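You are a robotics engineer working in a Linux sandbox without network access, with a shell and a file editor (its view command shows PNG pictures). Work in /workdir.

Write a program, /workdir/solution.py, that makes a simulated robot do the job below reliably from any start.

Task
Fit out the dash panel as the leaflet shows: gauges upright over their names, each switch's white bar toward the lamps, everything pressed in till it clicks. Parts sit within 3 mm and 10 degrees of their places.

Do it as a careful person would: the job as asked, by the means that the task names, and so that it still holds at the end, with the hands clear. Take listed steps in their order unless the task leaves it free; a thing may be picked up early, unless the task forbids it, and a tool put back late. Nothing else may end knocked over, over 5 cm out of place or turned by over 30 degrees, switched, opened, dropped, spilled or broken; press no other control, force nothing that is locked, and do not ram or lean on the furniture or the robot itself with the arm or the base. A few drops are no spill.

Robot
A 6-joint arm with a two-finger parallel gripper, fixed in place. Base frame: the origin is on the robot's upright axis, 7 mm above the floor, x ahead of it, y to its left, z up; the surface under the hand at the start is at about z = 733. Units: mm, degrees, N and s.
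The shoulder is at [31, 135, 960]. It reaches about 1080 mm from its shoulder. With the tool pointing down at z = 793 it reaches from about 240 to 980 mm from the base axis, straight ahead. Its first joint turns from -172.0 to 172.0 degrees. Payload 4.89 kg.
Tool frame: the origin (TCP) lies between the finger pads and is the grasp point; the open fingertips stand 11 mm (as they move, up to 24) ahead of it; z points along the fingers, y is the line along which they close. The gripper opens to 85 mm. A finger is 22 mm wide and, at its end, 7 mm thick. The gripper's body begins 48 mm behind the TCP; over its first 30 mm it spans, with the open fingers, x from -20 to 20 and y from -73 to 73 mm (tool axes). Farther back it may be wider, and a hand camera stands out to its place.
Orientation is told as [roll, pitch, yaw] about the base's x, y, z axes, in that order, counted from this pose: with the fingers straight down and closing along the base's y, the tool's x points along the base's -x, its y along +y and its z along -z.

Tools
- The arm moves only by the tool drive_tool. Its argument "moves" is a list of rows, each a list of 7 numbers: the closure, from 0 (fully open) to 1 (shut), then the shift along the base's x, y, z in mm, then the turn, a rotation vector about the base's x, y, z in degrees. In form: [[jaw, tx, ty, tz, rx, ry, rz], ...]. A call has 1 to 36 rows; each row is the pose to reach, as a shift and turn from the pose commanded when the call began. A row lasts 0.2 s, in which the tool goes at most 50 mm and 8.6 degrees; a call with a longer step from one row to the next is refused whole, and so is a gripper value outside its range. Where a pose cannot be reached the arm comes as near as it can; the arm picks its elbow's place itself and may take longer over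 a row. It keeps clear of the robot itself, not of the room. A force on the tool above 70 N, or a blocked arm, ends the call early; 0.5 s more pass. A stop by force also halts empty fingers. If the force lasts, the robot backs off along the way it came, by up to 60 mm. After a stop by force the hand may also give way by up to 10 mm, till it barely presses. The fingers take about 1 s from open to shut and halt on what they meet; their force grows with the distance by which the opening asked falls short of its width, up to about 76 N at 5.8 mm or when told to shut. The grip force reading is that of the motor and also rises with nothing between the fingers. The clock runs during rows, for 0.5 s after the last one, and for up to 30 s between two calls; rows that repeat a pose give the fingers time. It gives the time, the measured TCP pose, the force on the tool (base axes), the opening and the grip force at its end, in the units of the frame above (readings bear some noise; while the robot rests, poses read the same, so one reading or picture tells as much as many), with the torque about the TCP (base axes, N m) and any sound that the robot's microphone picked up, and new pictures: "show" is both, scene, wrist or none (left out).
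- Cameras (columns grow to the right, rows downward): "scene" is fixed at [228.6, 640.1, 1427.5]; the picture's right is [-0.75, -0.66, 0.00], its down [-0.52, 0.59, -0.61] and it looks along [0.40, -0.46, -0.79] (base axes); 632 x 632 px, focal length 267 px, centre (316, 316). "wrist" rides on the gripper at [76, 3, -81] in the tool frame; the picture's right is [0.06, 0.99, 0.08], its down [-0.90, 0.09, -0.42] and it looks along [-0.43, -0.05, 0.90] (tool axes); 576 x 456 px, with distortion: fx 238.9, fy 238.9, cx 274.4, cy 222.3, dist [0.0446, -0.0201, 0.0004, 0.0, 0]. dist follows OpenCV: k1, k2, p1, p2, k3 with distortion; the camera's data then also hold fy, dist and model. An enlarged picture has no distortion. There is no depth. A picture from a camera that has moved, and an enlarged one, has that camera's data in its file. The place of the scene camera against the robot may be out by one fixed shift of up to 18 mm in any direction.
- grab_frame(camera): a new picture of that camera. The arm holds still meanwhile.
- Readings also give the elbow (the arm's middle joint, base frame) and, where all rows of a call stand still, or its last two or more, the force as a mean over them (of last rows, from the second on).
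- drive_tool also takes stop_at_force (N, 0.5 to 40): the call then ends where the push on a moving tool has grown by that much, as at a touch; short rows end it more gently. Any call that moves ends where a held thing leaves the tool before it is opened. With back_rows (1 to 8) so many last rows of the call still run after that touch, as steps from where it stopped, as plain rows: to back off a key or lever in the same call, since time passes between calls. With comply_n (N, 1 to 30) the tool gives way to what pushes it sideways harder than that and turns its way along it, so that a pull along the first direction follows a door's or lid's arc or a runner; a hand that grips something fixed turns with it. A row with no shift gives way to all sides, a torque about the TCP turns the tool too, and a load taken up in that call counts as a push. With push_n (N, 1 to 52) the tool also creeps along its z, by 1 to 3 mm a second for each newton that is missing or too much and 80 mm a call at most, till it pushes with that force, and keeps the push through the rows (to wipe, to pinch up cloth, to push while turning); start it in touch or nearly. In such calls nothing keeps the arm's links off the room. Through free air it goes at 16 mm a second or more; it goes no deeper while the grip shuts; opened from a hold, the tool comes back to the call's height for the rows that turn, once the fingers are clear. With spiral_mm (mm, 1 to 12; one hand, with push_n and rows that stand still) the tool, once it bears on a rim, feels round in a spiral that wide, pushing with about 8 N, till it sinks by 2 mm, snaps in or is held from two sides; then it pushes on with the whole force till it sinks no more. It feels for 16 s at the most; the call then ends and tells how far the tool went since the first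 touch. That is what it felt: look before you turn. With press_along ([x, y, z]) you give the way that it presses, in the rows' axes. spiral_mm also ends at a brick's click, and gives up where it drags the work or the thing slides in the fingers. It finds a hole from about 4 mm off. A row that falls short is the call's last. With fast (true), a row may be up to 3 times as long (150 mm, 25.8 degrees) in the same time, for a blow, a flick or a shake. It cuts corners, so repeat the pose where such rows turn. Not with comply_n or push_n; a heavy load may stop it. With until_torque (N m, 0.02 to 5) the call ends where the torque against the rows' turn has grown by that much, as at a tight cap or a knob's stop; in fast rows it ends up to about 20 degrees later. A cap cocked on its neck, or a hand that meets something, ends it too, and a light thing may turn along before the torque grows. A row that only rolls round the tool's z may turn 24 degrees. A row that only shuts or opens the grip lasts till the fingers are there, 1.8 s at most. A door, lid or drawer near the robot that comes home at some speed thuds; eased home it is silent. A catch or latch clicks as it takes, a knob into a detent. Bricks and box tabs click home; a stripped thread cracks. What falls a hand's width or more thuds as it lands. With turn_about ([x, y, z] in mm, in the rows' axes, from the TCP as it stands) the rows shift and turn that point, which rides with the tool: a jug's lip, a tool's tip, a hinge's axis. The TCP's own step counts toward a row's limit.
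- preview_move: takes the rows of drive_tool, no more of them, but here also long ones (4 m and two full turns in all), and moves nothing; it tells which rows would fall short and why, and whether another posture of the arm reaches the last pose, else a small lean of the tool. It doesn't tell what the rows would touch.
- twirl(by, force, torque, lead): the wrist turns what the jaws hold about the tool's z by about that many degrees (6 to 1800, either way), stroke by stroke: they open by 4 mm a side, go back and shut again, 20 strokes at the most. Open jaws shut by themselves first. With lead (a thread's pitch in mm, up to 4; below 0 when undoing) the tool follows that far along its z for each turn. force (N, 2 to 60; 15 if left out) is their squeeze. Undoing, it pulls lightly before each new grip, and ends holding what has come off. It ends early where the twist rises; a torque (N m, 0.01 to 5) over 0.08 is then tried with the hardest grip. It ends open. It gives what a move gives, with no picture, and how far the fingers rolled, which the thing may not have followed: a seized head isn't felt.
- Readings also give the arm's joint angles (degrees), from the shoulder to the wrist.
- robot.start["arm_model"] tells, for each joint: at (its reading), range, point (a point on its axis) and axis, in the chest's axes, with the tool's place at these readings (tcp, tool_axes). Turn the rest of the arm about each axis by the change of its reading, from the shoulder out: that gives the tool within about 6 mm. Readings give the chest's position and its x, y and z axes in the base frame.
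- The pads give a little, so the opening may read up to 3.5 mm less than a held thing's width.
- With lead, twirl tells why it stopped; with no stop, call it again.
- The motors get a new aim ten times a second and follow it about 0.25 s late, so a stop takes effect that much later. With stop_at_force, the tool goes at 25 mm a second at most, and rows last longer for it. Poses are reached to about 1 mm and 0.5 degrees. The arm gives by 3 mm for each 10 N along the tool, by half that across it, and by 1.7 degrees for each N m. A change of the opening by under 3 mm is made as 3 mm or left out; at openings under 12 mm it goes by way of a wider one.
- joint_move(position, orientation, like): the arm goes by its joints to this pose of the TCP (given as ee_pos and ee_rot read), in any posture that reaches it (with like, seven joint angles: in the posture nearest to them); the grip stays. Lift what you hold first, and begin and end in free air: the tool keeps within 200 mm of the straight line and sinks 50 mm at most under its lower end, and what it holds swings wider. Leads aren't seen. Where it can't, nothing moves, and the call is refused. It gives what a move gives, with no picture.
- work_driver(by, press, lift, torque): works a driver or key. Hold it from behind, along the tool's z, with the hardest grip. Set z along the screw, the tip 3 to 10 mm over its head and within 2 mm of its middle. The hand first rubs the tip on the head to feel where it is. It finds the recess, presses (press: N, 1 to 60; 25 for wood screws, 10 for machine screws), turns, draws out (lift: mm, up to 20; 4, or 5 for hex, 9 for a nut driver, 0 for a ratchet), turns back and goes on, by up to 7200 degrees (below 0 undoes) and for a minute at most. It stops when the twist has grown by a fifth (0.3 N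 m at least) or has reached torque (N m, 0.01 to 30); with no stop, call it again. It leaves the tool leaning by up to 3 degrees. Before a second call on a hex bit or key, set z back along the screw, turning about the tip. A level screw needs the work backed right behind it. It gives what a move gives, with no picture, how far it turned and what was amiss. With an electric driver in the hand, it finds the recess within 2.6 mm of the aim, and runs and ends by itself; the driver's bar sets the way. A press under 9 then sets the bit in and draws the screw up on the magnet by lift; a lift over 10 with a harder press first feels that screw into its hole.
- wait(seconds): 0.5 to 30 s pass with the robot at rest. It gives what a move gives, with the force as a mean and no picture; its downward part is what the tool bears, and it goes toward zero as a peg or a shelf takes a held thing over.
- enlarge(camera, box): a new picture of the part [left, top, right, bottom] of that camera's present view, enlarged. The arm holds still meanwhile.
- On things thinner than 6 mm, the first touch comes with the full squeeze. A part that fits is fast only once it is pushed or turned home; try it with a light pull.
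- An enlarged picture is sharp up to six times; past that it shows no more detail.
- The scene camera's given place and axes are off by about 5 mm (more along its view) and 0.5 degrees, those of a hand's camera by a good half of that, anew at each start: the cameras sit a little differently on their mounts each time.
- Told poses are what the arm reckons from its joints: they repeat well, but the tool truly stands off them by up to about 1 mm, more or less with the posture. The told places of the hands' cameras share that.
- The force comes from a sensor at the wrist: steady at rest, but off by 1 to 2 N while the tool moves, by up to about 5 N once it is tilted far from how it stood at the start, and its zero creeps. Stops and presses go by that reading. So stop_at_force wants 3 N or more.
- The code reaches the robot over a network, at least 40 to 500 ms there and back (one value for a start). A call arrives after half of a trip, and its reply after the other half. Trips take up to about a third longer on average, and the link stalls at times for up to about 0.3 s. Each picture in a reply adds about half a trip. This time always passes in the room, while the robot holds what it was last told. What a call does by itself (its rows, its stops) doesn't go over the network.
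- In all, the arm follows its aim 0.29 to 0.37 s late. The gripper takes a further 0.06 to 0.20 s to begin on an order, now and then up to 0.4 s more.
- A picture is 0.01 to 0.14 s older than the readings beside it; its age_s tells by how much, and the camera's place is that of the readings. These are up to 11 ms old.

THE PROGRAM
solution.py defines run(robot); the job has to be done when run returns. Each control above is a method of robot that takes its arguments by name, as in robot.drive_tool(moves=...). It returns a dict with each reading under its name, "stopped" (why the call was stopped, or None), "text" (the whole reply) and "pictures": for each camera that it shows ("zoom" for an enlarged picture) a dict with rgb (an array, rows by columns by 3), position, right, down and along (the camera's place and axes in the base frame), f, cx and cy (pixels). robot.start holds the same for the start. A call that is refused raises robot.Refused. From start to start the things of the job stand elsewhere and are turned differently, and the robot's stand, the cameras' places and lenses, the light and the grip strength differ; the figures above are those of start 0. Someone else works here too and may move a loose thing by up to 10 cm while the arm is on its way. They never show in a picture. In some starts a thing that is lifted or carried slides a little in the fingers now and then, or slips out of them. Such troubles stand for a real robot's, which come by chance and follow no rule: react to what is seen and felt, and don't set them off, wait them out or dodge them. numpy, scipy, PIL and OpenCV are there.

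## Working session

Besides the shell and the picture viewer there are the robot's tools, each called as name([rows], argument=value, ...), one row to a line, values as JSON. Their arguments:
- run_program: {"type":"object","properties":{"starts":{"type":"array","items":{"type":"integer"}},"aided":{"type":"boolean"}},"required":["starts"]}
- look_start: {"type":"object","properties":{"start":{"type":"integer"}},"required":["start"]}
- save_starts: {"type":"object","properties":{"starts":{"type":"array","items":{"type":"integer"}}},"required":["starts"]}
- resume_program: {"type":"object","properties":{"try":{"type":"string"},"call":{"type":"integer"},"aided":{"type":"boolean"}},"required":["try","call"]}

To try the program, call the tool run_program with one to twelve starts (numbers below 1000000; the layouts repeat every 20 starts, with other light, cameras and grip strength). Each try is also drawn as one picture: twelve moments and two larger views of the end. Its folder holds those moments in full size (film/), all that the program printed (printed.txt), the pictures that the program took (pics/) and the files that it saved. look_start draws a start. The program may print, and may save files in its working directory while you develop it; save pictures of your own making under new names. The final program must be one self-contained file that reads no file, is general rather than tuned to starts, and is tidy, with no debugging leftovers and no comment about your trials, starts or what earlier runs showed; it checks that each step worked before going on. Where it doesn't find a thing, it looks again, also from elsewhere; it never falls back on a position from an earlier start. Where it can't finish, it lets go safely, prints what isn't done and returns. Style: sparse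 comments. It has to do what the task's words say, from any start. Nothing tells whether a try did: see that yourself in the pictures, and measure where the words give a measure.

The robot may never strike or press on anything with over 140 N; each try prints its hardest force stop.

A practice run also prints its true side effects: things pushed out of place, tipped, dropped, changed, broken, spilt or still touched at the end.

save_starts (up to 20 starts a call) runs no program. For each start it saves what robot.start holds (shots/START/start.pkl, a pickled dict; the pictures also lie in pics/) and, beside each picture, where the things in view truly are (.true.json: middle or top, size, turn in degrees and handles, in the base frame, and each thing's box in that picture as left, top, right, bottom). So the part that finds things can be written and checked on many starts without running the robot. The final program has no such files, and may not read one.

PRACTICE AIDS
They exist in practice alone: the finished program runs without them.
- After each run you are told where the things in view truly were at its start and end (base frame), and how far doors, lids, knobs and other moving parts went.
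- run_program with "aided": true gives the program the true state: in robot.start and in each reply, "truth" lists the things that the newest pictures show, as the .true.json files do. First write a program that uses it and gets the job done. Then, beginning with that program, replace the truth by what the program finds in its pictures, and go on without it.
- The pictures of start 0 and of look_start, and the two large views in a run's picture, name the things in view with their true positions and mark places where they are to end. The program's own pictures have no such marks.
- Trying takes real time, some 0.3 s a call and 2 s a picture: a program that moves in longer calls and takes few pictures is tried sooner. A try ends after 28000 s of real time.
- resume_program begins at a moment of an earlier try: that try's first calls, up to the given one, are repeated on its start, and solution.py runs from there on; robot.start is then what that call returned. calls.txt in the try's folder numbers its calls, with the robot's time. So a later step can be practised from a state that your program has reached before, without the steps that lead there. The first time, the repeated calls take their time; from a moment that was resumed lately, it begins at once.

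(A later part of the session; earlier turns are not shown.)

```bash
cd /workdir && sed -n 520,1050p solution.py
```

```text
        ring = unit(np.cross(circle(0, 0, 1, 24)[1], sight))
        return self.middle + ring * (((self.corners - self.middle) @ ring.T).max(0) + 3)[:, None]


# ---------------------------------------------------------------- seeing the parts

# Hue, its spread and the least saturation of each paint.
HUES = {"red": (-2, 19, 0.3), "orange": (32, 15, 0.38), "yellow": (47, 18, 0.36),
        "green": (125, 45, 0.15), "blue": (220, 40, 0.25)}
# The least brightness of each pale paint against the ground.
PALES = {"white": 1.0, "cream": 1.0, "shaded white": 0.65}


def find_part_edges(view, part, reach):
    """For each edge point in sight: the point, its normal, the offset of the edge seen, and its contrast."""
    points, tangents = part.outline(view)
    seen = view.sees(points)
    points, tangents = points[seen], tangents[seen]
    if not seen.any():
        return points, tangents, np.zeros(0), np.zeros(0)
    normals = unit(np.cross(tangents, view.position - points))
    step = max(view.pixel_size(part.middle) / 2, 0.12)
    offsets = np.arange(-int(reach / step) - 5, int(reach / step) + 6) * step
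    level = np.sqrt(with_sheen(view, view.profiles(points, normals, tangents, offsets), part.looks))
    slope = ndimage.gaussian_filter1d(level, 1.6, axis=1, order=1, mode="nearest")
    contrast = 7 * np.linalg.norm(slope, axis=2) / (1 + (offsets / reach) ** 2)
    return points, normals, *strongest(contrast[:, 3:-3], offsets[3:-3])


def fit_part(views, part, reaches, slack, axes=np.eye(3)):
    """Moves the part onto the edges seen. slack limits its shifts (mm) and turns (degrees) along axes."""
    slack = np.r_[slack[:3], np.radians(slack[3:])]
    total = np.zeros(6)
    for reach in reaches:
        found = [find_part_edges(view, part, reach) for view in views]
        points, normals, offset, contrast = (np.concatenate(column) for column in zip(*found))
        effect = np.hstack([normals @ axes, np.cross(points - part.middle, normals) @ axes]) * slack
        change = np.zeros(6)
        for spread in reach * np.array([1, 0.5, 0.25, 0.25]):
            weight = np.minimum(contrast / 2, 1) / (1 + ((offset - effect @ change) / spread) ** 2)
            weighted = effect.T * weight
            change = np.linalg.solve(weighted @ effect + np.eye(6), weighted @ offset - total)
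        total += change
        step = change * slack
        part = part.moved(axes @ step[:3], Rotation.from_rotvec(axes @ step[3:]).as_matrix())
    return part


def paint_map(view, rgb, paint, ground=None):
    """How much each colour from the view is that paint, from 0 to 1. ground is the colour round about."""
    hue, saturation, value = cv2.split(cv2.cvtColor(rgb, cv2.COLOR_RGB2HSV))
    if paint in HUES:
        middle, spread, least = HUES[paint]
        return ramp(np.abs(wrap(hue - middle)), spread + 4, spread - 4) * ramp(saturation, least, least + 0.12)
    if paint in PALES:
        ground = view.ground if ground is None else ground
        bright = rgb.min(-1) / np.maximum(ground.min(-1), 0.7 * view.paleness + 1)
        amount = ramp(bright - PALES[paint], 0, 0.3)
        if paint == "cream":
            # In the shade, cream is no brighter than pale wood, but still cooler.
            tint = (rgb + 1) / (ground + 1)
            cool = ramp(np.abs(tint[..., 2] / tint[..., 0] - 1.26), 0.19, 0.12)
            amount = np.maximum(amount, cool * ramp(bright, 0.7, 0.9))
        return amount * ramp(saturation, 0.38, 0.24)
    grey = ramp(blueness(rgb) / view.wood_blueness, 1.08, 1.2) * ramp(saturation, 0.4, 0.3)
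    return grey if paint == "steel" else grey * ramp(value / max(view.paleness, 100), 1.35, 1.0)


def with_sheen(view, rgb, looks):
    """Bare steel may be as bright as the wood round it, so it gets a channel of its own."""
    return np.dstack([rgb, 15 + 40 * paint_map(view, rgb, "steel")]) if looks.colour == "steel" else rgb


def paint_score(shares, spilt):
    """Joins the shares of the part's paints that show in their places, less what spills round it."""
    return np.maximum((np.prod(np.abs(shares), 0) ** (1 / len(shares)) if shares else 0.5) - spilt * 0.7, 0.1)


def edge_support(view, part):
    """The share of the part's outline on which a close-up shows an edge."""
    _, _, offset, contrast = find_part_edges(view, part, 1.5)
    if len(contrast) <= 0.4 * len(part.outline(view)[0]):
        return 0.0
    return float((ramp(contrast, 0.25, 0.7) * ramp(np.abs(offset), 1.1, 0.5)).mean())


def paint_support(view, part):
    def share(where, paint):
        return paint_map(view, view.sample(where[None]), paint).mean()

    points, paints = part.surface(view)
    shares = [share(points[paints == paint], paint) for paint in set(paints)]
    return float(paint_score(shares, share(part.halo(view), part.looks.colour)))


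def judge(views, part):
    """How well close-ups bear the part out, from 0 to 1. Glare may wash out the paints in some of them."""
    return np.mean([edge_support(view, part) for view in views]) * max(paint_support(view, part) for view in views)


class Patch:
    """A piece of a picture, redrawn on a level plane."""

    def __init__(self, view, centre, size):
        self.view, self.centre, self.step = view, centre, size / 30
        self.grid = Frame(centre, 0.0).grid(2.6 * size, 2.6 * size, self.step)
        rgb = view.sample(self.grid)
        seen = view.sees(self.grid)[..., None]
        self.near = np.linalg.norm(self.grid - centre, axis=2) < 0.6 * size
        self.paint = cache(lambda paint: paint_map(view, rgb, paint, ground_colour(rgb)))
        self.edges = cache(lambda looks: blur(edge_field(with_sheen(view, rgb, looks)) * seen, 0.6))

    def cells(self, points):
        return (self.view.cast(points, self.centre[2]) - self.centre)[:, :2] / self.step

    def match(self, part):
        """The part, shifted to where it fits best."""
        points, tangents = part.outline(self.view)
        cells = self.cells(points)
        normals = unit(self.cells(points + tangents) - cells)[:, ::-1] * [1, -1]
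        edges = edge_match(self.edges(part.looks), cells, normals)
        points, paints = part.surface(self.view)
        shares = [slide_mean(self.paint(p), self.cells(points[paints == p])) for p in set(paints)]
        spilt = slide_mean(self.paint(part.looks.colour), self.cells(part.halo(self.view)))
        score = edges * paint_score(shares, spilt) * self.near
        cell = np.unravel_index(score.argmax(), score.shape)
        return replace(part, foot=part.foot + self.grid[cell] - self.centre, score=float(score[cell]))


def match_poses(view, kind, scale, point, level, fallen):
    """Each way in which a part seen at about this point may stand, or lie, on the level."""
    standing = Part(kind, point, np.eye(3), scale, LAMP_BURIED * (kind.name == "lamp" and not fallen))
    centre = view.cast(point, level + 0.6 * standing.size)
    patch, poses = Patch(view, centre, standing.size), []
    for tilt, spin in [(0, 0)] + kind.lies * fallen:
        alike = tilt == 180 or (kind.round and not tilt)
        for yaw in range(0, 1 if alike else 360, 15):
            part = replace(standing, axes=rot_z(yaw) @ rot_y(tilt) @ rot_z(spin))
            poses.append(patch.match(part.moved(centre - part.middle).resting_on(level)))
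    return poses


def crossing(views, points):
    """Where the lines of sight through these points come nearest to each other."""
    sights = [unit(point - view.position) for view, point in zip(views, points)]
    across = [np.eye(3) - np.outer(s, s) for s in sights]
    return np.linalg.solve(sum(across), sum(a @ view.position for a, view in zip(across, views)))


def identify(views, guess, levels):
    """The pose of a part in close-ups from two sides. levels are the (height, buried) where it may stand."""
    level = guess.middle[2] - 0.6 * guess.size
    matches = zip(*[match_poses(view, guess.kind, guess.scale, guess.middle, level, True) for view in views])
    matches = sorted(matches, key=lambda pair: -sum(p.score for p in pair))
    sight = np.mean([view.position for view in views], 0) - guess.middle
    fits = []
    for rank, pair in enumerate([next(pair for pair in matches if not pair[0].tilt)] + matches[:120]):
        if rank > 8 and not 0.22 < max(p.score for p in fits) < 0.66:
            break
        tips, spins = 10 * (rank > 0), 10 * (not pair[0].looks.round)
        free = pair[0].moved(crossing(views, [p.head for p in pair]) - pair[0].head)
        free = fit_part(views, free, (3, 2, 1.2), [9, 9, 9, tips, tips, spins], free.axes)
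        height, buried = min(levels, key=lambda level: abs(level[0] - free.bottom))
        rested = free.moved(sight * (height - free.bottom) / sight[2])
        rested.buried = buried * (free.tilt < UPRIGHT)
        rested = fit_part(views, rested, (2, 1.2, 0.8), [9, 9, 0, 0, 0, max(tips, spins)])
        for part, trust in ((rested, 1), (free, 0.8)):
            fits.append(replace(part, score=trust * judge(views, part)))
    upright, best = (max(some, key=lambda p: p.score) for some in (fits[:2], fits))
    return upright if best.tilt < UPRIGHT or upright.score > 0.88 * best.score else best


def follow_slide(view, part, yaw):
    """The held part as a close-up shows it; it can only have slid along the pads, which face across yaw."""
    axes, rolls = rot_z(yaw), 10 * (part.kind.name == "gauge")
    still = fit_part([view], part, (1.2, 0.8), [0.4, 0.4, 0.4, 0, 0, rolls], axes)
    support = edge_support(view, still)
    slid = [fit_part([view], part.moved(axes @ [x, 0, z], axes @ rot_y(tip) @ axes.T, part.head),
                     (3, 2, 1.2, 0.8), [2, 0.4, 2, 0, 6, rolls], axes)
            for x, z, tip in ((0, 0, 0), (4, 0, 0), (-4, 0, 0), (0, -5, 0), (0, 0, 12), (0, 0, -12))]
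    best = max(slid, key=lambda p: edge_support(view, p))
    return best if support < min(0.66, edge_support(view, best) - 0.1) else replace(part, axes=still.axes)


def paint_peaks(view, grid, allowed, paint):
    """The places on the grid where a paint stands out most."""
    rgb, step = view.sample(grid), np.linalg.norm(grid[0, 1] - grid[0, 0])
    ground = cv2.medianBlur(rgb.astype(np.uint8), int(36 / step) * 2 + 1).astype(np.float32)
    amount = paint_map(view, rgb, paint, ground)
    lump = blur(amount, 6 / step) - blur(amount, 20 / step)
    peaks = (lump == ndimage.maximum_filter(lump, int(24 / step))) & (lump > 0.08) & allowed
    return grid[peaks][np.argsort(-lump[peaks])]


# ---------------------------------------------------------------- the leaflet

PLAN_DISCS = np.float32(GAUGE_SEATS + KNOB_SEATS)
# The plan's scale and its place from the middle of the sheet's foot, in widths of the sheet.
PLAN_SCALE, PLAN_MIDDLE = 0.001097, (0.24, 0.163)
SHEET_SLOPE = np.radians(61)


def on_sheet(plan_points):
    across, up = np.moveaxis(np.asarray(plan_points) * PLAN_SCALE + PLAN_MIDDLE, -1, 0)
    return np.stack([across, up * np.cos(SHEET_SLOPE), up * np.sin(SHEET_SLOPE)], -1)


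def disc_patterns(view):
    """The pixels of each set of pale discs that lie like the four dials and the two knobs."""
    value = view.image.max(2)
    pattern = PLAN_DISCS @ [1, -1j]
    pattern = (pattern - pattern[0]) / (pattern[3] - pattern[0])
    for level in range(80, 200, 12):
        blobs, _ = cv2.findContours((value > level).astype(np.uint8), cv2.RETR_LIST, cv2.CHAIN_APPROX_NONE)
        moments = [cv2.moments(cv2.convexHull(blob)) for blob in blobs if cv2.contourArea(blob, True) < -10]
        centres = np.array([(m["m10"] + 1j * m["m01"]) / m["m00"] for m in moments])
        radii = np.sqrt([m["m00"] / np.pi for m in moments])
        for a, b in itertools.permutations(np.flatnonzero(radii > 4), 2):
            span = centres[b] - centres[a]
            if 6.5 * max(radii[[a, b]]) < abs(span) < 14 * min(radii[[a, b]]):
                misses = np.abs(centres[a] + span * pattern[:, None] - centres)
                if misses.min(1).max() < 0.17 * abs(span):
                    found = centres[misses.argmin(1)]
                    yield np.column_stack([found.real, found.imag])


def find_sheet(view, panel, table):
    """The frame of the leaflet: at the middle of its foot, and scaled by its width."""
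    def sheet(x):
        return Frame(at_height(x, table), x[2], x[3])

    def misfit(x, pixels):
        return (view.project(sheet(x).to_base(on_sheet(PLAN_DISCS))) - pixels).ravel()

    guess = np.r_[panel.to_base([0, 170, 0])[:2], panel.yaw, 420]
    fits = [least_squares(misfit, guess, args=(pixels,)) for pixels in disc_patterns(view)]
    fits = [fit for fit in fits if np.abs(fit.fun).max() < 1.5 and 300 < fit.x[3] < 560]
    return sheet(min(fits, key=lambda fit: fit.cost).x) if fits else None


def read_plan(view, sheet):
    """The kind of part that the plan shows at each seat, or None if its colours are not clear."""
    def colours(places, up):
        points = np.array(places, float)[:, None] + circle(0, up, 3, 12)[0][:, :2]
        return view.sample(sheet.to_base(on_sheet(points))).mean(1)

    def tints(places, up):
        paper = np.median(colours([(x, 110) for x in range(-180, 181, 30)], 0), 0)
        return cv2.cvtColor(colours(places, up)[None] / paper, cv2.COLOR_RGB2HSV)[0, :, :2].T

    order = []
    for kinds, (hue, saturation) in ((GAUGES, tints(GAUGE_SEATS, 14)), (LAMPS, tints(LAMP_SEATS, 0))):
        cost = np.abs(wrap(hue[:, None] - [HUES[kind.colour][0] for kind in kinds]))
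        rows, columns = linear_sum_assignment(cost ** 2)
        if cost[rows, columns].max() > 40 or saturation.min() < 0.15:
            return None
        order += [kinds[i] for i in columns]
    return order + [SWITCHES[int(saturation > 0.3)] for saturation in tints(SWITCH_SEATS, -4)[1]] + [KNOB] * 2


# ---------------------------------------------------------------- room for the hand

SHOULDER = np.array([60.0, 0.0, 960.0])
ARM_LENGTH, WRIST_ASIDE, WRIST_LINK, HAND_LENGTH = 816.5, 133.5, 100.0, 242.0
CAMERA = np.array([-76.0, 0.0, 81.0])
OPEN_BY, RELEASE_BY = 13.0, 8.0
LEANS = (0, 8, 15, -15, 22, -22, 29, -29, 36, -36, -45, -52, -60)
UPRIGHT = 10.0


@cache
def hand_points(gap):
    """Points on the outside of the fingers, the gripper and its camera, in the hand's axes."""
    def dense(nodes):
        return np.vstack([np.linspace(a, b, 3, endpoint=False) for a, b in zip(nodes, nodes[1:])] + [nodes[-1]])

    half, tip = gap / 2, tip_reach(gap)
    rings = [(11, half, -tip), (11, half + 7, -tip), (11, half + 14, 17 - tip), (11, half + 17, 32 - tip),
             (14, half + 33, 45 - tip), (20, 73, 48), (20, 36, 48), (38, 40, 80), (20, 73, 90), (45, 45, 150)]
    camera = [(-55, 85), (-80, 72), (-100, 66), (-115, 95)]
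    return np.array([(i * x, j * y, z) for x, y, z in dense(rings) for i in (-1, 0, 1) for j in (-1, 1)]
                    + [(x, y, z) for x, z in dense(camera) for y in (-45, -15, 15, 45)])


@dataclass
class Pose:
    """The hand's pose. At yaw 0 its camera looks along x; a positive lean tips the fingers that way."""
    tcp: np.ndarray
    yaw: float
    lean: float = 0.0

    @staticmethod
    def of(tcp, turn):
        return Pose(tcp, heading(turn[:, 1]) - 90, float(np.degrees(np.arctan2(turn[2, 0], turn[2, 2]))))

    @property
    def turn(self):
        return rot_z(self.yaw) @ rot_y(-self.lean)

    def shifted(self, by):
        return replace(self, tcp=self.tcp + by)

    def raised(self, by):
        return self.shifted(UP * by)

    def wrist(self):
        """The bearing of the arm, and the places of its last two joints."""
        back = self.turn[:, 2]
        last = self.tcp + back * HAND_LENGTH
        bearing = heading(last - SHOULDER) - np.degrees(np.arcsin(min(WRIST_ASIDE / flat_dist(last, SHOULDER), 1)))
        return bearing, last - WRIST_LINK * unit(np.cross(direction(bearing + 90), back)), last

    def spare_reach(self):
        bearing, joint, _ = self.wrist()
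        return ARM_LENGTH - np.hypot((joint - SHOULDER) @ direction(bearing), (joint - SHOULDER)[2])

    def twist(self):
        return wrap(self.yaw - self.wrist()[0])

    def folds(self):
        """A hand that leans far to the arm's side folds against the forearm."""
        return abs(np.sin(np.radians(self.lean)) * np.sin(np.radians(self.twist()))) > 0.72

    def reachable(self, lift=110):
        spare = min(self.spare_reach(), self.raised(lift).spare_reach())
        return abs(self.twist()) < 165 and not self.folds() and spare > 6

    def hull(self, gap):
        """Points on the outside of the hand and the wrist."""
        bearing, joint, last = self.wrist()
        ball = 60 * np.vstack([np.eye(3), -np.eye(3)])
        return np.vstack([hand_points(gap) @ self.turn.T + self.tcp, last + ball, joint + ball,
                          joint - WRIST_ASIDE * direction(bearing + 90) + ball])


def path_through(poses, step):
    """Poses along straight lines, turning the way that the wrist allows."""
    nodes = [np.r_[p.tcp, p.wrist()[0] + p.twist(), p.lean] for p in poses]
    path = []
    for a, b in zip(nodes, nodes[1:]):
        count = int(max(np.linalg.norm((b - a)[:3]) / step, np.linalg.norm((b - a)[3:]) / 7.5)) + 1
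        path += [Pose(n[:3], *n[3:]) for n in np.linspace(a, b, count + 1)[1:]]
    return path


@dataclass
class Block:
    """An upright obstacle with rounded corners. Its top may rise along its own y."""
    top: np.ndarray
    yaw: float
    width: float
    length: float
    radius: float = 0.0
    slope: float = 0.0
    depth: float = 1000.0

    @staticmethod
    def round(part):
        lying = UPRIGHT < part.tilt < 175
        yaw = heading(part.axes[:, 2]) if lying else part.yaw
        corners = part.corners @ rot_z(yaw)
        low, high = corners.min(0), corners.max(0)
        width, length, height = high - low
        radius = 0 if lying or part.kind.name == "switch" else min(width, length) / 2
        return Block(rot_z(yaw) @ at_height((low + high) / 2, high[2]), yaw, width, length, radius, depth=height)

    def distances(self, points):
        local = (points - self.top) @ rot_z(self.yaw)
        out = np.abs(local[..., :2]) - [self.width / 2 - self.radius, self.length / 2 - self.radius]
        side = np.linalg.norm(np.maximum(out, 0), axis=-1) + np.minimum(out.max(-1), 0) - self.radius
        above = (local[..., 2] - self.slope * local[..., 1]) / np.hypot(1, self.slope)
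        off = np.maximum(above, -above - self.depth)
        return np.where((side > 0) & (off > 0), np.hypot(side, off), np.maximum(side, off))

    def hides(self, point, eye):
        return self.distances(np.linspace(point, eye, 60)).min() < 0


def solid(blocks):
    """The blocks, with no room left under them."""
    return [replace(block, depth=Block.depth) for block in blocks]


def panel_blocks(panel):
    """The plate with what hangs under it, the walls and feet at its ends, and the spindles of the knobs."""
    def block(top, width, length, **more):
        return Block(panel.to_base(top), panel.yaw, width * panel.scale, length * panel.scale, **more)

    return ([block([0, 0, 0], *PANEL_SIZE, depth=18)]
            + [block([side * 167, 0, -10], 20, 202) for side in (-1, 1)]
            + [block([side * 188, 0, 12 - PANEL_HEIGHT], 28, 204) for side in (-1, 1)]
            + [block([x, y, SPINDLE_HEIGHT], 7, 7, radius=3) for x, y in KNOB_SEATS])


def clearance(points, blocks):
    """The least distance of the points from those blocks that reach up to them."""
    low = points[:, 2].min()
    return min([b.distances(points).min() for b in blocks if b.slope or b.top[2] > low], default=100.0)


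def width_across(part, yaw):
    return float(np.ptp(part.corners @ direction(yaw + 90)))


def middle_across(part, yaw):
    return float((part.corners @ direction(yaw + 90)).min() + width_across(part, yaw) / 2)


def grip_options(part):
    """Where the lowest corner of the fingertips may go, at which yaw of the hand, and at what cost."""
    if part.tilt < UPRIGHT:
        step = 90 if part.kind.name == "switch" else 10
        return [(part.to_base(UP * part.kind.grip), part.yaw + turn, 0) for turn in range(0, 360, step)]
    places = (part.head, 15 if part.tilt > 175 else 180, 0), (part.middle, 15, 6), (2 * part.middle - part.head, 180, 9)
    return [(at_height(place, max(place[2] - depth, part.bottom + 1.5)), heading(part.axes[:, 2]) + turn, cost + more)
            for place, step, cost in places for depth, more in ((12, 0), (2, 3)) for turn in range(0, 360, step)]


def grip_pose(part, low, yaw, lean):
    ahead, across, back = Pose(low, yaw, lean).turn.T
    slide = np.clip(lean / 5, -5, 5)
    tips = low + UP * (11 - abs(slide)) * abs(ahead[2]) + ahead * slide
    tips += across * (middle_across(part, yaw) - tips @ across)
    return Pose(tips + back * tip_reach(width_across(part, yaw)), yaw, lean)


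def pitch(held):
    """The lean of the hand at which a held part stands upright."""
    return float(np.degrees(np.arctan2(held.axes[0, 2], held.axes[2, 2])))


def crosswise(held):
    return abs(held.axes[1, 2]) > 0.35


def in_hand(pose, part):
    """The part in the hand's axes, as the fingers square it up."""
    held = replace(part, foot=(part.foot - pose.tcp) @ pose.turn, axes=pose.turn.T @ part.axes, buried=0)
    if not crosswise(held):
        tip = rot_y(pitch(held))
        held = held.moved(turn=tip @ rot_z(heading(tip.T @ held.axes[:, 0])) @ held.axes.T, about=held.head)
    return held.moved([0, -middle_across(held, 0), 0])


def in_room(pose, held):
    return replace(held, foot=pose.tcp + pose.turn @ held.foot, axes=pose.turn @ held.axes)


def seat_pose(held, seat):
    """Lamps and knobs have no right way round, so the hand may face the panel with them."""
    yaw = seat.yaw + 90 if seat.kind.round else Pose.of(seat.foot, seat.axes @ held.axes.T).yaw
    pose = Pose(seat.foot, yaw, pitch(held))
    return pose.shifted(-pose.turn @ held.foot)


def resting_leans(held, lean, slack=1.5):
    """The leans in which a held part can be put down, best first, each with the turns that it will still need."""
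    def lands_first(lean):
        up = Pose(held.foot, 0, lean).turn[2]
        hand = hand_points(round(width_across(held, 0)) + OPEN_BY)
        return (hand @ up).min() - (held.corners @ up).min() > 0.5 - slack

    wanted = [] if crosswise(held) else [(wrap(pitch(held) - tilt), int(tilt != 0)) for tilt in (0, 90, -90)]
    low, high = min(LEANS), max(LEANS)
    leans = [(float(np.clip(a, low, high)), turns) for a, turns in wanted if max(low - a, a - high) <= 3 + slack]
    return [(a, turns) for a, turns in leans if lands_first(a)] + [(lean, 2)]


def choose_grip(part, seat, blocks, shunned=()):
    """The best grip for putting the part into the seat or, with no seat, for standing it up; and its merit."""
    best, best_merit = None, -100.0
    for (low, yaw, cost), lean in itertools.product(grip_options(part), LEANS):
        cost += abs(lean) / 8 + 8 * sum(abs(wrap(2 * (yaw - other))) < 50 for other in shunned)
        if 10 - cost < best_merit:
            continue
        grip = grip_pose(part, low, yaw, lean)
        held, width = in_hand(grip, part), width_across(part, yaw)
        stops = [(grip, width + OPEN_BY)]
        if seat:
            stops.append((seat_pose(held, seat), width + RELEASE_BY))
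        else:
            end, turns = resting_leans(held, lean, slack=0)[0]
            cost += 16 * turns + (end / 30) ** 2
        cost += max(abs(pose.twist()) for pose, _ in stops) / 60
        if 10 - cost > best_merit and width < FULL_GAP - 8 and all(pose.reachable() for pose, _ in stops):
            room = min(clearance(pose.hull(gap), blocks) for pose, gap in stops)
            merit = min(room, 6) + min(room, 15) / 4 + 2 * min(room, 0) - cost
            if room > -3 and merit > best_merit:
                best, best_merit = grip, merit
    return best, best_merit


# ---------------------------------------------------------------- the arm

FULL_GAP = 85.0
TOOL_DOWN = np.diag([-1.0, 1.0, -1.0])


class Arm:
    def __init__(self, robot):
        self.robot = robot
        self.reply = robot.start
        self.jaw = 0.0
        self.clicks = 0
        self.wide = None

    @property
    def position(self):
        return np.array(self.reply["ee_pos"], float)

    @property
    def turn(self):
        return Rotation.from_euler("xyz", self.reply["ee_rot"], degrees=True).as_matrix()

    @property
    def pose(self):
        return Pose.of(self.position, self.turn)

    @property
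    def gap(self):
        return float(self.reply["finger_gap"])

    @property
    def hand(self):
        return self.position, self.turn @ TOOL_DOWN, self.gap

    @property
    def force(self):
        return np.array(self.reply.get("mean force", self.reply["wrist_force"]), float)

    def listen(self, reply):
```

```bash
cd /workdir && sed -n 1050,1360p solution.py
```

```text
    def listen(self, reply):
        """Counts the parts that have clicked home, less those that popped out again."""
        heard = str(reply.get("heard", ""))
        self.clicks += heard.count("snap") + heard.count("click") - heard.count("pop")
        return reply

    def drive(self, rows, gap=None, **options):
        """Runs the rows; true if they ran to their end."""
        if gap is not None:
            self.jaw = float(np.clip(1 - gap / FULL_GAP, 0, 1))
        moves = [[self.jaw] + [float(v) for v in row] for row in rows]
        self.reply = self.listen(self.robot.drive_tool(moves=moves, **options))
        return not self.reply["stopped"]

    def move(self, *poses, gap=None, step=45.0, **options):
        """Goes through the poses; true if it reached the last."""
        path = path_through([self.pose, *poses], step)
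        while path:
            here, turn = self.position, self.turn
            leg = list(itertools.takewhile(lambda p: abs(p.yaw - path[0].yaw) < 150, path[:36]))
            path = path[len(leg):]
            rows = [np.r_[p.tcp - here, Rotation.from_matrix(p.turn @ turn.T).as_rotvec(degrees=True)] for p in leg]
            if not self.drive(rows, gap, **options) or np.linalg.norm(self.position - leg[-1].tcp) > 6:
                return False
            path = path_through([self.pose, *path[:1]], step) + path[1:]
        return True

    def settle(self, pose):
        for _ in range(3):
            twist = Rotation.from_matrix(pose.turn @ self.turn.T).magnitude()
            if flat_dist(pose.tcp, self.position) < 0.5 and np.degrees(twist) < 0.8:
                break
            self.move(pose)

    def shift(self, by, step=45.0, rest=0, **options):
        count = int(np.linalg.norm(by) / step) + 1
        rows = [np.r_[np.asarray(by, float) * (i + 1) / count, 0, 0, 0] for i in range(count)]
        return self.drive(rows + rows[-1:] * rest, **options)

    def set_gap(self, gap):
        self.drive(np.zeros((2, 6)), gap)

    def picture(self):
        self.wide = dict(self.listen(self.robot.grab_frame(camera="wrist"))["pictures"]["wrist"], hand=self.hand)
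        return self.wide

    def close_up(self, point, span):
        """An enlarged picture that shows about span mm round the point."""
        view, (tcp, axes, _) = View(self.wide), self.wide["hand"]
        point = axes @ self.hand[1].T @ (point - self.position) + tcp
        size = np.array(view.rgb.shape[1::-1])
        share = span * view.focal[0] / ((point - view.position) @ view.axes[:, 2]) / size[1]
        half = size * np.clip(share, 1 / 6, 0.9) / 2
        middle = np.clip(view.project(point), half, size - half)
        box = [int(v) for v in np.r_[middle - half, middle + half]]
        return dict(self.listen(self.robot.enlarge(camera="wrist", box=box))["pictures"]["zoom"], hand=self.hand)


# ---------------------------------------------------------------- what is where on the bench

SPOTTED, CONFIRMED = 0.24, 0.37


class Trouble(Exception):
    pass


class Bench:
    """Finds the panel, the leaflet and the parts, and moves the hand among them."""

    def __init__(self, arm):
        self.arm = arm
        self.mount = np.zeros(6)
        self.panel = self.leaflet = None
        self.seats, self.filled, self.loose, self.fixtures = [], set(), [], []
        self.ground, self.doubted = [], []

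    @property
    def face(self):
        return self.panel.origin[2]

    @property
    def table(self):
        return self.face - PANEL_HEIGHT * self.panel.scale

    @property
    def rack_floor(self):
        return self.table + (RACK_HEIGHT - LAMP_BURIED) * self.panel.scale

    def over_panel(self, points, margin=0):
        return (np.abs(self.panel.to_local(points)[..., :2]) < np.array(PANEL_SIZE) / 2 + margin).all(-1)

    def on_panel(self, part):
        return self.over_panel(part.middle) and part.middle[2] > self.face - 26 * self.panel.scale

    def by_panel(self, x, y, z, turn=0, lean=0):
        return Pose(self.panel.origin + rot_z(self.panel.yaw) @ [x, y, z], self.panel.yaw + 90 + turn, lean)

    def blocks(self, but=None):
        return ([block for block in self.fixtures if block is not but]
                + [Block.round(part) for part in [*self.loose, *self.filled] if part is not but])

    def wanted(self, kind):
        return sum(seat.kind is kind and seat not in self.filled for seat in self.seats)

    def known(self, kind):
        return [part for part in self.loose if part.kind is kind]

    def taken(self, part):
        """Whether another part, known to be just there, may have been taken for this one."""
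        if part.looks in GAUGES and part.score > 0.5:
            return False
        others = [*self.filled, *(p for p in self.loose if p.kind is not part.kind and p.score > 0.4)]
        return any(flat_dist(part.middle, p.head) < 0.45 * p.kind.width
                   and p.bottom - part.size < part.bottom < p.head[2] for p in others)

    def close_up(self, point, span):
        return View(self.arm.close_up(point, span), self.mount)

    def route(self, start, goal):
        """A way from start to goal that stays within reach and swerves round the leaflet as far as it has to."""
        def room(poses):
            return min(min(clearance(p.hull(FULL_GAP), [self.leaflet]), p.spare_reach() + 17, 20 - 20 * p.folds())
                       for p in poses)

        routes, needed = [], room([start, goal]) - 2
        for upright, *backs in sorted(itertools.product((0, 1), *[(0, 40, 90, 160)] * 2), key=sum):
            via = [Pose(p.tcp - back * direction(self.panel.yaw + 90), p.yaw, 0 if upright else p.lean)
                   for p, back in zip((start, goal), backs) if back or upright]
            routes.append((room(path_through([start, *via, goal], 40)), [start, *via, goal]))
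            if routes[-1][0] >= needed:
                break
        return max(routes, key=lambda route: route[0])[1]

    def travel(self, goal, **options):
        """Goes up, across and down to the goal; true if it got there."""
        for _ in range(2):
            ends = [p.raised(max(0, self.face + 95 - p.tcp[2])) for p in (self.arm.pose, goal)]
            if self.arm.move(*self.route(*ends), goal, **options):
                return True
            self.arm.move(replace(self.arm.pose.raised(max(0, self.face + 95 - self.arm.position[2])), lean=0))
        return False

    def way_out(self, grip, gap, part):
        """The level shift along the pads that takes the hand and the part out from under the panel's edge."""
        points = np.vstack([grip.hull(gap), part.corners])
        points = points[(points[:, 2] < self.face - 12) & (not self.on_panel(part))]
        shifts = (direction(grip.yaw) * far for far in sorted(range(-150, 151, 10), key=abs))
        return next((by for by in shifts if not self.over_panel(points + by, [0, 6]).any()), np.zeros(3))

    def low_route(self, held, goal):
        """A way close over what stands between the hand and the goal, so that a part has not far to fall."""
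        stops = [self.arm.pose, goal]
        (x, y, _), (_, goal_y, _) = self.panel.to_local([stop.tcp for stop in stops])
        if self.over_panel(goal.tcp) and not self.over_panel(stops[0].tcp) and abs(x) > PANEL_SIZE[0] / 3:
            # What falls over the panel's front edge may go off the table, so parts come in by its ends.
            door = self.panel.to_base([np.sign(x) * 0.68 * PANEL_SIZE[0], np.clip((y + goal_y) / 2, -25, 60), 0])
            line = path_through(stops, 20)
            stops.insert(1, replace(line[len(line) // 2], tcp=at_height(door, stops[0].tcp[2])))
        path = stops[:1] + [pose for leg in zip(stops, stops[1:]) for pose in path_through(self.route(*leg), 18)]
        blocks, heights = solid(self.blocks(but=self.leaflet)) + [Block(UP * self.table, 0, 9000, 9000)], []
        for pose in path:
            points = np.vstack([pose.hull(self.arm.gap), in_room(pose, held).corners]) - UP * 9
            rise = next(rise for rise in itertools.count(0, 3) if clearance(points + UP * rise, blocks) > 15)
            heights.append(pose.tcp[2] + rise)
        steps = np.abs(np.subtract.outer(*[np.arange(len(path))] * 2))
        heights = np.max(heights - 22 * np.maximum(steps - 0.5, 0), 1)
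        heights = np.minimum(np.maximum.accumulate(heights), np.maximum.accumulate(heights[::-1])[::-1])
        return [replace(pose, tcp=at_height(pose.tcp, z)) for pose, z in zip(path, heights)] + [goal]

    def find_panel(self):
        for bearing in (0, -35, 35, -70, 70, 15, -15):
            self.arm.move(Pose(direction(bearing) * 690 + UP * 1150, bearing), gap=FULL_GAP)
            score, self.panel = spot_panel(View(self.arm.picture()))
            if score > 0.28 and self.measure_panel() and self.touch_panel():
                self.fixtures = panel_blocks(self.panel)
                return
            self.arm.move(self.arm.pose.raised(1150 - self.arm.position[2]))
        raise Trouble("the panel was not found")

    def measure_panel(self):
        pictures = []
        for stand in ((0, 40, 140, 0), (-60, 0, 120, 90), (-90, 20, 60, 0), (90, 20, 60, 0), (60, 0, 120, -90)):
            self.arm.move(self.by_panel(*stand))
            pictures.append(self.arm.picture())
            if len(pictures) == 1:
                score, rough = spot_panel(View(pictures[0]))
                if score < 0.25 or flat_dist(rough.origin, self.panel.origin) > 60:
                    return False
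                self.panel = fit_panel(pictures, rough, np.zeros(6), (4, 2), False)[0]
        self.panel, self.mount, agreeing = fit_panel(pictures, self.panel, np.zeros(6), (10, 8, 6, 4, 2, 1.5), True)
        return agreeing > 0.8

    def touch_panel(self):
        self.arm.move(self.by_panel(0, 0, 45), gap=0)
        if self.arm.shift(-UP * 35, step=1, stop_at_force=4):
            return False
        rise = self.arm.position[2] - tip_reach(0) - self.face
        self.panel.origin[2] += rise
        self.mount[2] -= rise
        self.arm.shift(UP * 50)
        return True

    def read_leaflet(self):
        for stand in ((30, 50, 170, 0, 35), (110, 50, 200, 0, 25), (-50, 50, 200, 0, 25), (190, 30, 230, 0, 20)):
            self.arm.move(self.by_panel(*stand), gap=FULL_GAP)
            view = View(self.arm.picture(), self.mount)
            sheet = find_sheet(view, self.panel, self.table)
            order = sheet and read_plan(view, sheet)
            if order:
                slope = np.tan(SHEET_SLOPE)
                self.leaflet = Block(sheet.to_base([0, 0.23, 0.23 * slope]), sheet.yaw, sheet.scale + 10,
                                     0.46 * sheet.scale, slope=slope)
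                self.fixtures.append(self.leaflet)
                self.seats = [Part(kind, self.panel.to_base([x, y, -kind.sunk]), rot_z(self.panel.yaw),
                                   self.panel.scale, kind.sunk) for kind, (x, y) in zip(order, SEATS)]
                return
        raise Trouble("the leaflet could not be read")

    def lookouts(self):
        places = ((310, 60), (310, -130), (-290, -130), (-290, 60), (0, -170), (0, 60), (450, -40), (-430, -40))
        poses = [self.by_panel(x, y, 180) for x, y in places] + [self.by_panel(0, -170, 110, lean=40)]
        return [pose.shifted(min(pose.spare_reach() - 10, 0) * direction(heading(pose.tcp))) for pose in poses]

    def survey(self):
        for pose in self.lookouts()[:4]:
            self.travel(pose, gap=FULL_GAP)
            self.look_round()
        corners = self.panel.to_base(slab(*PANEL_SIZE, 0, 0))
        self.ground = np.vstack([corners] + [part.foot for part in self.loose if part.score > 0.35])[:, :2]
        lamps = [max(self.known(kind), key=lambda p: p.score).foot for kind in LAMPS if self.known(kind)]
        if len(lamps) > 1:
            a, b = max(itertools.combinations(lamps, 2), key=lambda ends: flat_dist(*ends))
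            length = flat_dist(a, b) + RACK_PITCH * (1.1 + 2 * max(len(LAMPS) - len(lamps), 0))
            top = at_height((a + b) / 2, self.table + RACK_HEIGHT * self.panel.scale)
            self.fixtures.append(Block(top, heading(b - a), length, RACK_WIDTH * self.panel.scale))

    def spot(self, view, kind, fallen):
        """Where a wide picture shows parts of this kind: standing on the table, or anyhow and anywhere."""
        height = view.position[2] - self.table
        grid = Frame(at_height(self.arm.position, self.table + 30), 0).grid(1.7 * height, 1.7 * height, 2.5)
        allowed = view.sees(grid) & (fallen | ~self.over_panel(view.cast(grid, self.face)))
        paints = {kind.colour, kind.fallen.colour if fallen else kind.colour}
        found = []
        for paint in paints:
            alike = [seat for seat in self.filled if paint not in HUES or paint == seat.kind.colour]
            screens = [self.leaflet] + [Block.round(seat) for seat in alike]
            peaks = (p for p in paint_peaks(view, grid, allowed, paint)
                     if not any(screen.hides(p, view.position) for screen in screens))
            for point in itertools.islice(peaks, 14 if fallen else 8):
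                level = self.rack_floor if kind.name == "lamp" and not fallen else self.table
                if self.over_panel(view.cast(point, self.face + 10)):
                    level = self.face
                part = max(match_poses(view, kind, self.panel.scale, point, level, fallen), key=lambda p: p.score)
                # A plain round outline matches more things than one with prints.
                found.append(replace(part, score=part.score * (0.62 if kind.round and not part.tilt else 1)))
        return found

    def look_round(self, sought=None):
        """Renews the list of loose parts from a wide picture. Gives the likely places of the kind sought."""
        view = View(self.arm.picture(), self.mount)
        seen = apart([part for kind in KINDS if self.wanted(kind)
                      for part in self.spot(view, kind, False) if part.score > SPOTTED])
        unseen = apart(self.loose, seen)
        self.loose = seen + unseen
        for part in unseen:
            spare = len(self.known(part.kind)) > self.wanted(part.kind)
            near = flat_dist(part.foot, self.arm.position) < 170
            if view.sees(part.corners).all() and (spare or (near and part.kind is sought)):
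                self.loose.remove(part)
        likely = [part for part in seen if part.kind is sought]
        if len(self.known(sought)) < self.wanted(sought):
            fallen = [part for part in self.spot(view, sought, True) if part.score > 0.14 and not self.taken(part)]
            likely += apart(fallen, likely)[:3]
        return likely

    def viewpoints(self, point):
        """Poses, well apart from each other, from which the camera has a free view of the point."""
        yaw, poses, sights = heading(point), [], []
        stands = ((70, 190, 0), (130, 190, 20), (10, 190, 0), (200, 190, 25), (190, 90, 45))
        for (back, up, lean), side in itertools.product(stands, (50, -50, 130, -130)):
            eye = at_height(point + rot_z(yaw) @ [-back, side, 0], max(point[2], self.face - 10) + up)
            pose = Pose(eye, yaw, lean)
            pose = pose.shifted(-pose.turn @ CAMERA)
            if (pose.reachable(0) and clearance(pose.hull(FULL_GAP), self.fixtures) > 20
                    and not any(block.hides(point, eye) for block in self.fixtures if block.distances(point) > 0)
                    and all(unit(eye - point) @ sight < np.cos(np.radians(19)) for sight in sights)):
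                poses.append(pose)
                sights.append(unit(eye - point))
        return poses

    def inspect(self, guess):
        """The part as close-ups from two sides show it, or None if they do not bear the guess out."""
        doubts = sum(p.kind is guess.kind and flat_dist(p.middle, guess.middle) < 15 and guess.score < p.score + 0.2
                     for p in self.doubted)
        poses, views = self.viewpoints(guess.head), []
        if len(poses) < 2 or doubts > 2:
            return None
        for pose in (poses * 3)[doubts:doubts + 2]:
            if np.linalg.norm(pose.tcp - self.arm.position) > 15:
                self.travel(pose, gap=FULL_GAP)
            views.append(self.close_up(guess.middle, 1.8 * guess.size + 30))
        levels = [(self.table, 0), (self.table + RACK_HEIGHT * guess.scale, 0), (self.face, 0)]
        if self.on_panel(guess):
            levels = [(self.face, 0), (self.face + BEZEL_HEIGHT * guess.scale, 0),
                      (self.face - guess.kind.sunk * guess.scale + 0.6, guess.kind.sunk)]
        elif guess.kind.name == "lamp":
            levels.append((self.rack_floor, LAMP_BURIED))
        part = identify(views, guess, levels)
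        self.loose = [other for other in self.loose if other is not guess]
        if part.score < CONFIRMED + 0.08 * (part.kind is KNOB) or self.taken(part):
```

```bash
cd /workdir && sed -n 1360,1663p solution.py
```

```text
        if part.score < CONFIRMED + 0.08 * (part.kind is KNOB) or self.taken(part):
            self.doubted.append(guess)
            return None
        self.loose = [part] + apart(self.loose, [part])
        return part

    def find(self, kind):
        """Loose parts of this kind: first where they were last seen, then all over the bench."""
        leads = sorted(self.known(kind), key=lambda p: (p.score > 0, -clearance(p.corners, self.blocks(p))))
        stands = [(pose, lead.middle) for lead in leads for pose in self.viewpoints(lead.head)[:1]]
        for pose, near in stands + [(pose, pose.tcp) for pose in self.lookouts()]:
            self.travel(pose, gap=FULL_GAP)
            for guess in sorted(self.look_round(kind), key=lambda p: flat_dist(p.middle, near) - 200 * p.score):
                part = self.inspect(guess)
                if part:
                    yield part


def apart(parts, others=()):
    """The parts, best first, without those that overlap a better one or one of the others."""
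    kept = []
    for part in sorted(parts, key=lambda p: -p.score):
        if all(flat_dist(part.middle, p.middle) > 0.42 * (part.kind.width + p.kind.width) for p in [*others, *kept]):
            kept.append(part)
    return kept


# ---------------------------------------------------------------- the job

class Job:
    def __init__(self, robot):
        self.arm = Arm(robot)
        self.bench = Bench(self.arm)
        self.held, self.held_width = None, 0.0
        self.clicked = set()
        self.bad_grips = []

    def do(self):
        bench = self.bench
        bench.find_panel()
        bench.read_leaflet()
        bench.survey()
        for seats in (bench.seats[:len(GAUGE_SEATS + LAMP_SEATS)], bench.seats):
            for _ in range(3):
                for seat in seats:
                    self.fit(seat)
                self.press_loosened()
                self.check(seats)
                if bench.filled.issuperset(seats):
                    break
                bench.doubted.clear()

    def fit(self, seat):
        for _ in range(12):
            if seat in self.bench.filled:
                return
            for part in self.bench.find(seat.kind):
                if self.handle(part, seat):
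                    break
            else:
                return

    def handle(self, part, seat):
        """Brings the part a step nearer to its seat; false if there is no way to grip it."""
        if is_in(part, seat):
            self.bench.loose.remove(part)
            self.bench.filled.add(seat)
            if seat not in self.clicked:
                self.press_top(seat)
            return True
        shunned = [grip.yaw for grip in self.bad_grips if flat_dist(grip.tcp, part.head) < 30]
        for target in [seat] * (part.tilt < UPRIGHT) + [None]:
            grip, _ = choose_grip(part, target, self.bench.blocks(part), shunned)
            if grip:
                if self.pick(part, grip) and target:
                    self.insert(seat)
                if self.held:
                    self.set_down()
                return True
        return False

    def pick(self, part, grip):
        arm, bench = self.arm, self.bench
        width = width_across(part, grip.yaw)
        out = bench.way_out(grip, width + OPEN_BY, part)
        if not bench.travel(grip.shifted(out).raised(45), gap=min(width + 35, FULL_GAP)):
            self.bad_grips.append(grip)
            return False
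        view = bench.close_up(part.head, part.size + 50)
        turns = 0 if part.kind.round and part.tilt < UPRIGHT else 3
        seen = fit_part([view], part, (2, 1, 0.7), [3, 3, 0, 0, 0, turns])
        if edge_support(view, seen) < 0.35:
            return False
        grip = Pose(seen.to_base(part.to_local(grip.tcp)), grip.yaw + heading(seen.axes @ part.axes[0]), grip.lean)
        arm.move(grip.shifted(out).raised(max(22, part.top - grip.tcp[2] + 30)), gap=width + OPEN_BY)
        if arm.move(grip.shifted(out), grip, step=5, stop_at_force=8):
            arm.settle(grip)
            arm.set_gap(0)
            if (width - 4.5 if part.tilt < UPRIGHT else width / 2) < arm.gap < width + 3:
                self.held, self.held_width = in_hand(arm.pose, seen), arm.gap
                bench.loose.remove(part)
                clear = grip.shifted(out).raised(2)
                arm.move(clear, clear.raised(part.buried + 13), step=10)
                return self.holding()
            arm.set_gap(width + OPEN_BY)
        self.bad_grips.append(grip)
        clear = replace(grip, tcp=at_height(grip.tcp + out, arm.position[2]))
        arm.move(clear, clear.raised(50), step=15)
        return False

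    def holding(self):
        """Whether the part is still in the hand. If not, it is to be sought under the hand."""
        if self.arm.gap < self.held_width - 3:
            self.arm.set_gap(0)
        if self.arm.gap < self.held_width / 3:
            self.drop_from_hand()
            self.arm.shift(UP * 30, step=15, rest=8)
        return self.held is not None

    def drop_from_hand(self):
        part, self.held = in_room(self.arm.pose, self.held), None
        level = self.bench.face if self.bench.on_panel(part) else self.bench.table
        self.bench.loose.append(replace(part.resting_on(min(level, part.bottom)), score=0))

    def let_go(self):
        self.arm.set_gap(self.held_width + RELEASE_BY)
        self.arm.shift(UP * 40, step=15)

    def carry(self, goal):
        """Carries the part to the pose and sees how it sits in the fingers there."""
        arrived = self.arm.move(*self.bench.low_route(self.held, goal), step=30)
        if not self.holding() or not arrived:
            return False
        pose = self.arm.pose
        part = in_room(pose, self.held)
        self.held = in_hand(pose, follow_slide(self.bench.close_up(part.middle, part.size + 40), part, pose.yaw))
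        return True

    def insert(self, seat):
        """Puts the held part into its seat. It stays in the hand if it does not go in."""
        arm = self.arm
        run_in = (SPINDLE_HEIGHT + KNOB.sunk if seat.kind is KNOB else seat.kind.sunk) * seat.scale
        if not self.carry(seat_pose(self.held, seat).raised(run_in + 10)):
            return
        goal, clicks = seat_pose(self.held, seat), arm.clicks
        arm.settle(goal.raised(run_in + 6))
        arm.shift(UP * (goal.tcp[2] - 3 - arm.position[2]), step=3, stop_at_force=6)
        if self.holding() and arm.position[2] - goal.tcp[2] > 0.55 * run_in:
            arm.drive(np.zeros((30, 6)), push_n=15, spiral_mm=5, press_along=[0, 0, -1])
        if not self.held or not self.holding():
            return
        if arm.position[2] - goal.tcp[2] > 0.55 * run_in:
            arm.shift(UP * (run_in + 5), step=10)
            self.holding()
            return
        pushed = self.push(clicks, 28, goal.tcp[2] - 1)
        # Some of the push stays on while the fingers open, so that they do not draw the part out again.
        arm.shift(UP * max(pushed - 5, 0))
        self.let_go()
        self.held = None
        self.bench.filled.add(seat)
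        self.clicked.add(seat)
        if arm.clicks <= clicks:
            self.clicked.remove(seat)
            self.press_top(seat)

    def push(self, clicks, force, lowest):
        """Pushes down in steps till the count of clicks is passed. Gives how far it was told to go."""
        arm, pushed = self.arm, 0.0
        while arm.clicks <= clicks and arm.force[2] < force and arm.position[2] > lowest and pushed < 45:
            step = float(np.clip((force + 2 - arm.force[2]) / 3, 1.5, 6))
            if not arm.shift(-UP * step, step=3, rest=2):
                return 0.0
            pushed += step
        return pushed

    def press_top(self, seat, tries=3):
        """Presses on the part with shut fingers till it clicks."""
        arm, clicks = self.arm, self.arm.clicks
        # The edge of the fingertips bears on a sloping rocker, and has to do so over the switch's middle.
        offsets = (-11, -8, -14) if seat.kind.name == "switch" else (0, 8, -8)
        for offset in offsets[:tries]:
            top = seat.to_base(UP * seat.kind.height) + seat.axes[:, 1] * offset
            pose = Pose(top + UP * tip_reach(0), seat.yaw + 90)
            if flat_dist(arm.position, top) > 40:
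                self.bench.travel(pose.raised(30), gap=0)
            arm.move(pose.raised(25), gap=0)
            arm.set_gap(0)
            arm.shift(-UP * 32, step=3, stop_at_force=6)
            proud = arm.position[2] - pose.tcp[2]
            pushed = self.push(clicks, 56 if proud < 4 or seat.kind is KNOB else 25, pose.tcp[2] - 5)
            arm.shift(UP * (pushed + 25), step=10)
            if arm.clicks > clicks:
                self.clicked.add(seat)
                return

    def press_loosened(self):
        """Presses the fitted parts again if one was heard to pop out."""
        for seat in reversed(self.bench.seats):
            if self.arm.clicks < len(self.clicked) and seat in self.bench.filled:
                self.press_top(seat, tries=1)

    def set_down(self):
        """Puts the held part on a free piece of the table, as near to upright as the wrist allows."""
        arm, first_lean = self.arm, self.arm.pose.lean
        for _ in range(3):
            goal = self.free_place(resting_leans(self.held, first_lean))
            arrived = self.carry(goal.raised(25))
            if not self.held:
                return
            if arrived and min(abs(lean - goal.lean) for lean, _ in resting_leans(self.held, first_lean)) < 4:
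                break
        if not arrived:
            raise Trouble("the arm was stopped while carrying a part")
        arm.shift(-UP * 35, step=2, stop_at_force=4)
        if self.holding():
            self.drop_from_hand()
            arm.set_gap(self.held_width + OPEN_BY)
            arm.shift(UP * 50, step=15)

    def free_place(self, leans):
        """The hand's pose for putting the held part down so that it can well be taken up again."""
        bench, blocks, here = self.bench, solid(self.bench.blocks()), self.arm.pose
        spots = Frame(at_height(bench.panel.origin, bench.table), bench.panel.yaw).grid(960, 520, 30).reshape(-1, 3)
        edges = ConvexHull(bench.ground).equations
        inland = -(spots[:, :2] @ edges[:, :2].T + edges[:, 2]).max(1)
        free = np.min([block.distances(spots) for block in blocks], 0)
        merit = (np.minimum(free, 80) + 3 * np.minimum(inland, 10) - np.abs(np.hypot(*spots[:, :2].T) - 680) / 8
                 - np.linalg.norm(spots - here.tcp, axis=1) / 20
                 + np.minimum(bench.panel.to_local(spots)[:, 1] + PANEL_SIZE[1] / 2, 0))
        best, best_merit = None, -np.inf
        for (lean, turns), yaw in itertools.product(leans, range(0, 360, 20)):
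            options = []
            for index in np.argsort(-merit)[:12]:
                pose = Pose(spots[index], yaw, lean)
                part = in_room(pose, self.held)
                pose = pose.shifted(part.moved(spots[index] - part.middle).resting_on(bench.table).foot - part.foot)
                room = min(clearance(pose.hull(self.held_width + OPEN_BY), blocks), 30)
                if pose.reachable(140) and room > 3:
                    winding = abs(pose.twist()) + abs(pose.twist() - here.twist()) / 2
                    options.append((room + merit[index] / 5 - winding / 20 - 40 * turns, pose))
            worth, pose = max(options, key=lambda option: option[0], default=(-np.inf, None))
            if turns and worth > best_merit:
                worth += 3 * (choose_grip(in_room(pose, self.held), None, blocks)[1] - 10)
            if worth > best_merit:
                best, best_merit = pose, worth
        if best is None:
            raise Trouble("there is no free place to put a part down")
        return best

    def check(self, seats):
        """Looks at the fitted parts; those that do not sit right count as loose again."""
        bench = self.bench
        doubtful = [seat for seat in seats if seat in bench.filled]
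        for stand in ((0, 30, 135), (-80, 15, 125), (80, 15, 125)):
            if doubtful:
                bench.travel(bench.by_panel(*stand), gap=FULL_GAP)
            views = []
            for seat in list(doubtful):
                if not any(view.sees(seat.halo(view)).all() for view in views):
                    views.append(bench.close_up(seat.head + 35 * seat.axes[:, 0], 130))
                view = max(views, key=lambda v: v.sees(seat.halo(v)).sum())
                part = fit_part([view], seat, (2, 1.2, 0.8), [2, 2, 0, 0, 0, 10 * (not seat.kind.round)])
                # Glare on the panel may be as pale as a knob, so a clear outline will do for one.
                clear = judge([view], part) > 0.25 or (seat.kind is KNOB and edge_support(view, part) > 0.78)
                if clear and is_in(part, seat):
                    doubtful.remove(seat)
        for seat in doubtful:
            bench.filled.remove(seat)
            bench.loose.append(replace(seat, score=0))

    def withdraw(self):
        """Lets go of what is held, once it rests on something, and takes the hand clear."""
        if self.held:
            self.arm.shift(-UP * 175, step=5, stop_at_force=4)
            self.let_go()
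        if self.bench.leaflet:
            self.bench.travel(self.bench.by_panel(0, -80, 200))
        self.arm.set_gap(FULL_GAP)

    def faults(self):
        for number, seat in enumerate(self.bench.seats, 1):
            if seat not in self.bench.filled:
                yield f"the {seat.kind} for place {number} is not fitted"
            elif seat not in self.clicked:
                yield f"the {seat.kind} in place {number} was not heard to click"
        if self.arm.clicks < len(self.clicked & self.bench.filled):
            yield "a part was heard to pop out again"


def is_in(part, seat):
    return (flat_dist(part.foot, seat.foot) < 2.5 and abs(part.foot[2] - seat.foot[2]) < 4 and part.tilt < UPRIGHT
            and (seat.kind.round or abs(wrap(part.yaw - seat.yaw)) < 8))


def run(robot):
    job, faults = Job(robot), []
    for stage in (job.do, job.withdraw):
        try:
            stage()
        except (Trouble, robot.Refused) as trouble:
            faults.append(str(trouble))
    faults += job.faults()
    print("Not done: " + "; ".join(faults) + "." if faults else "The panel is fitted out and every part clicked.")
```

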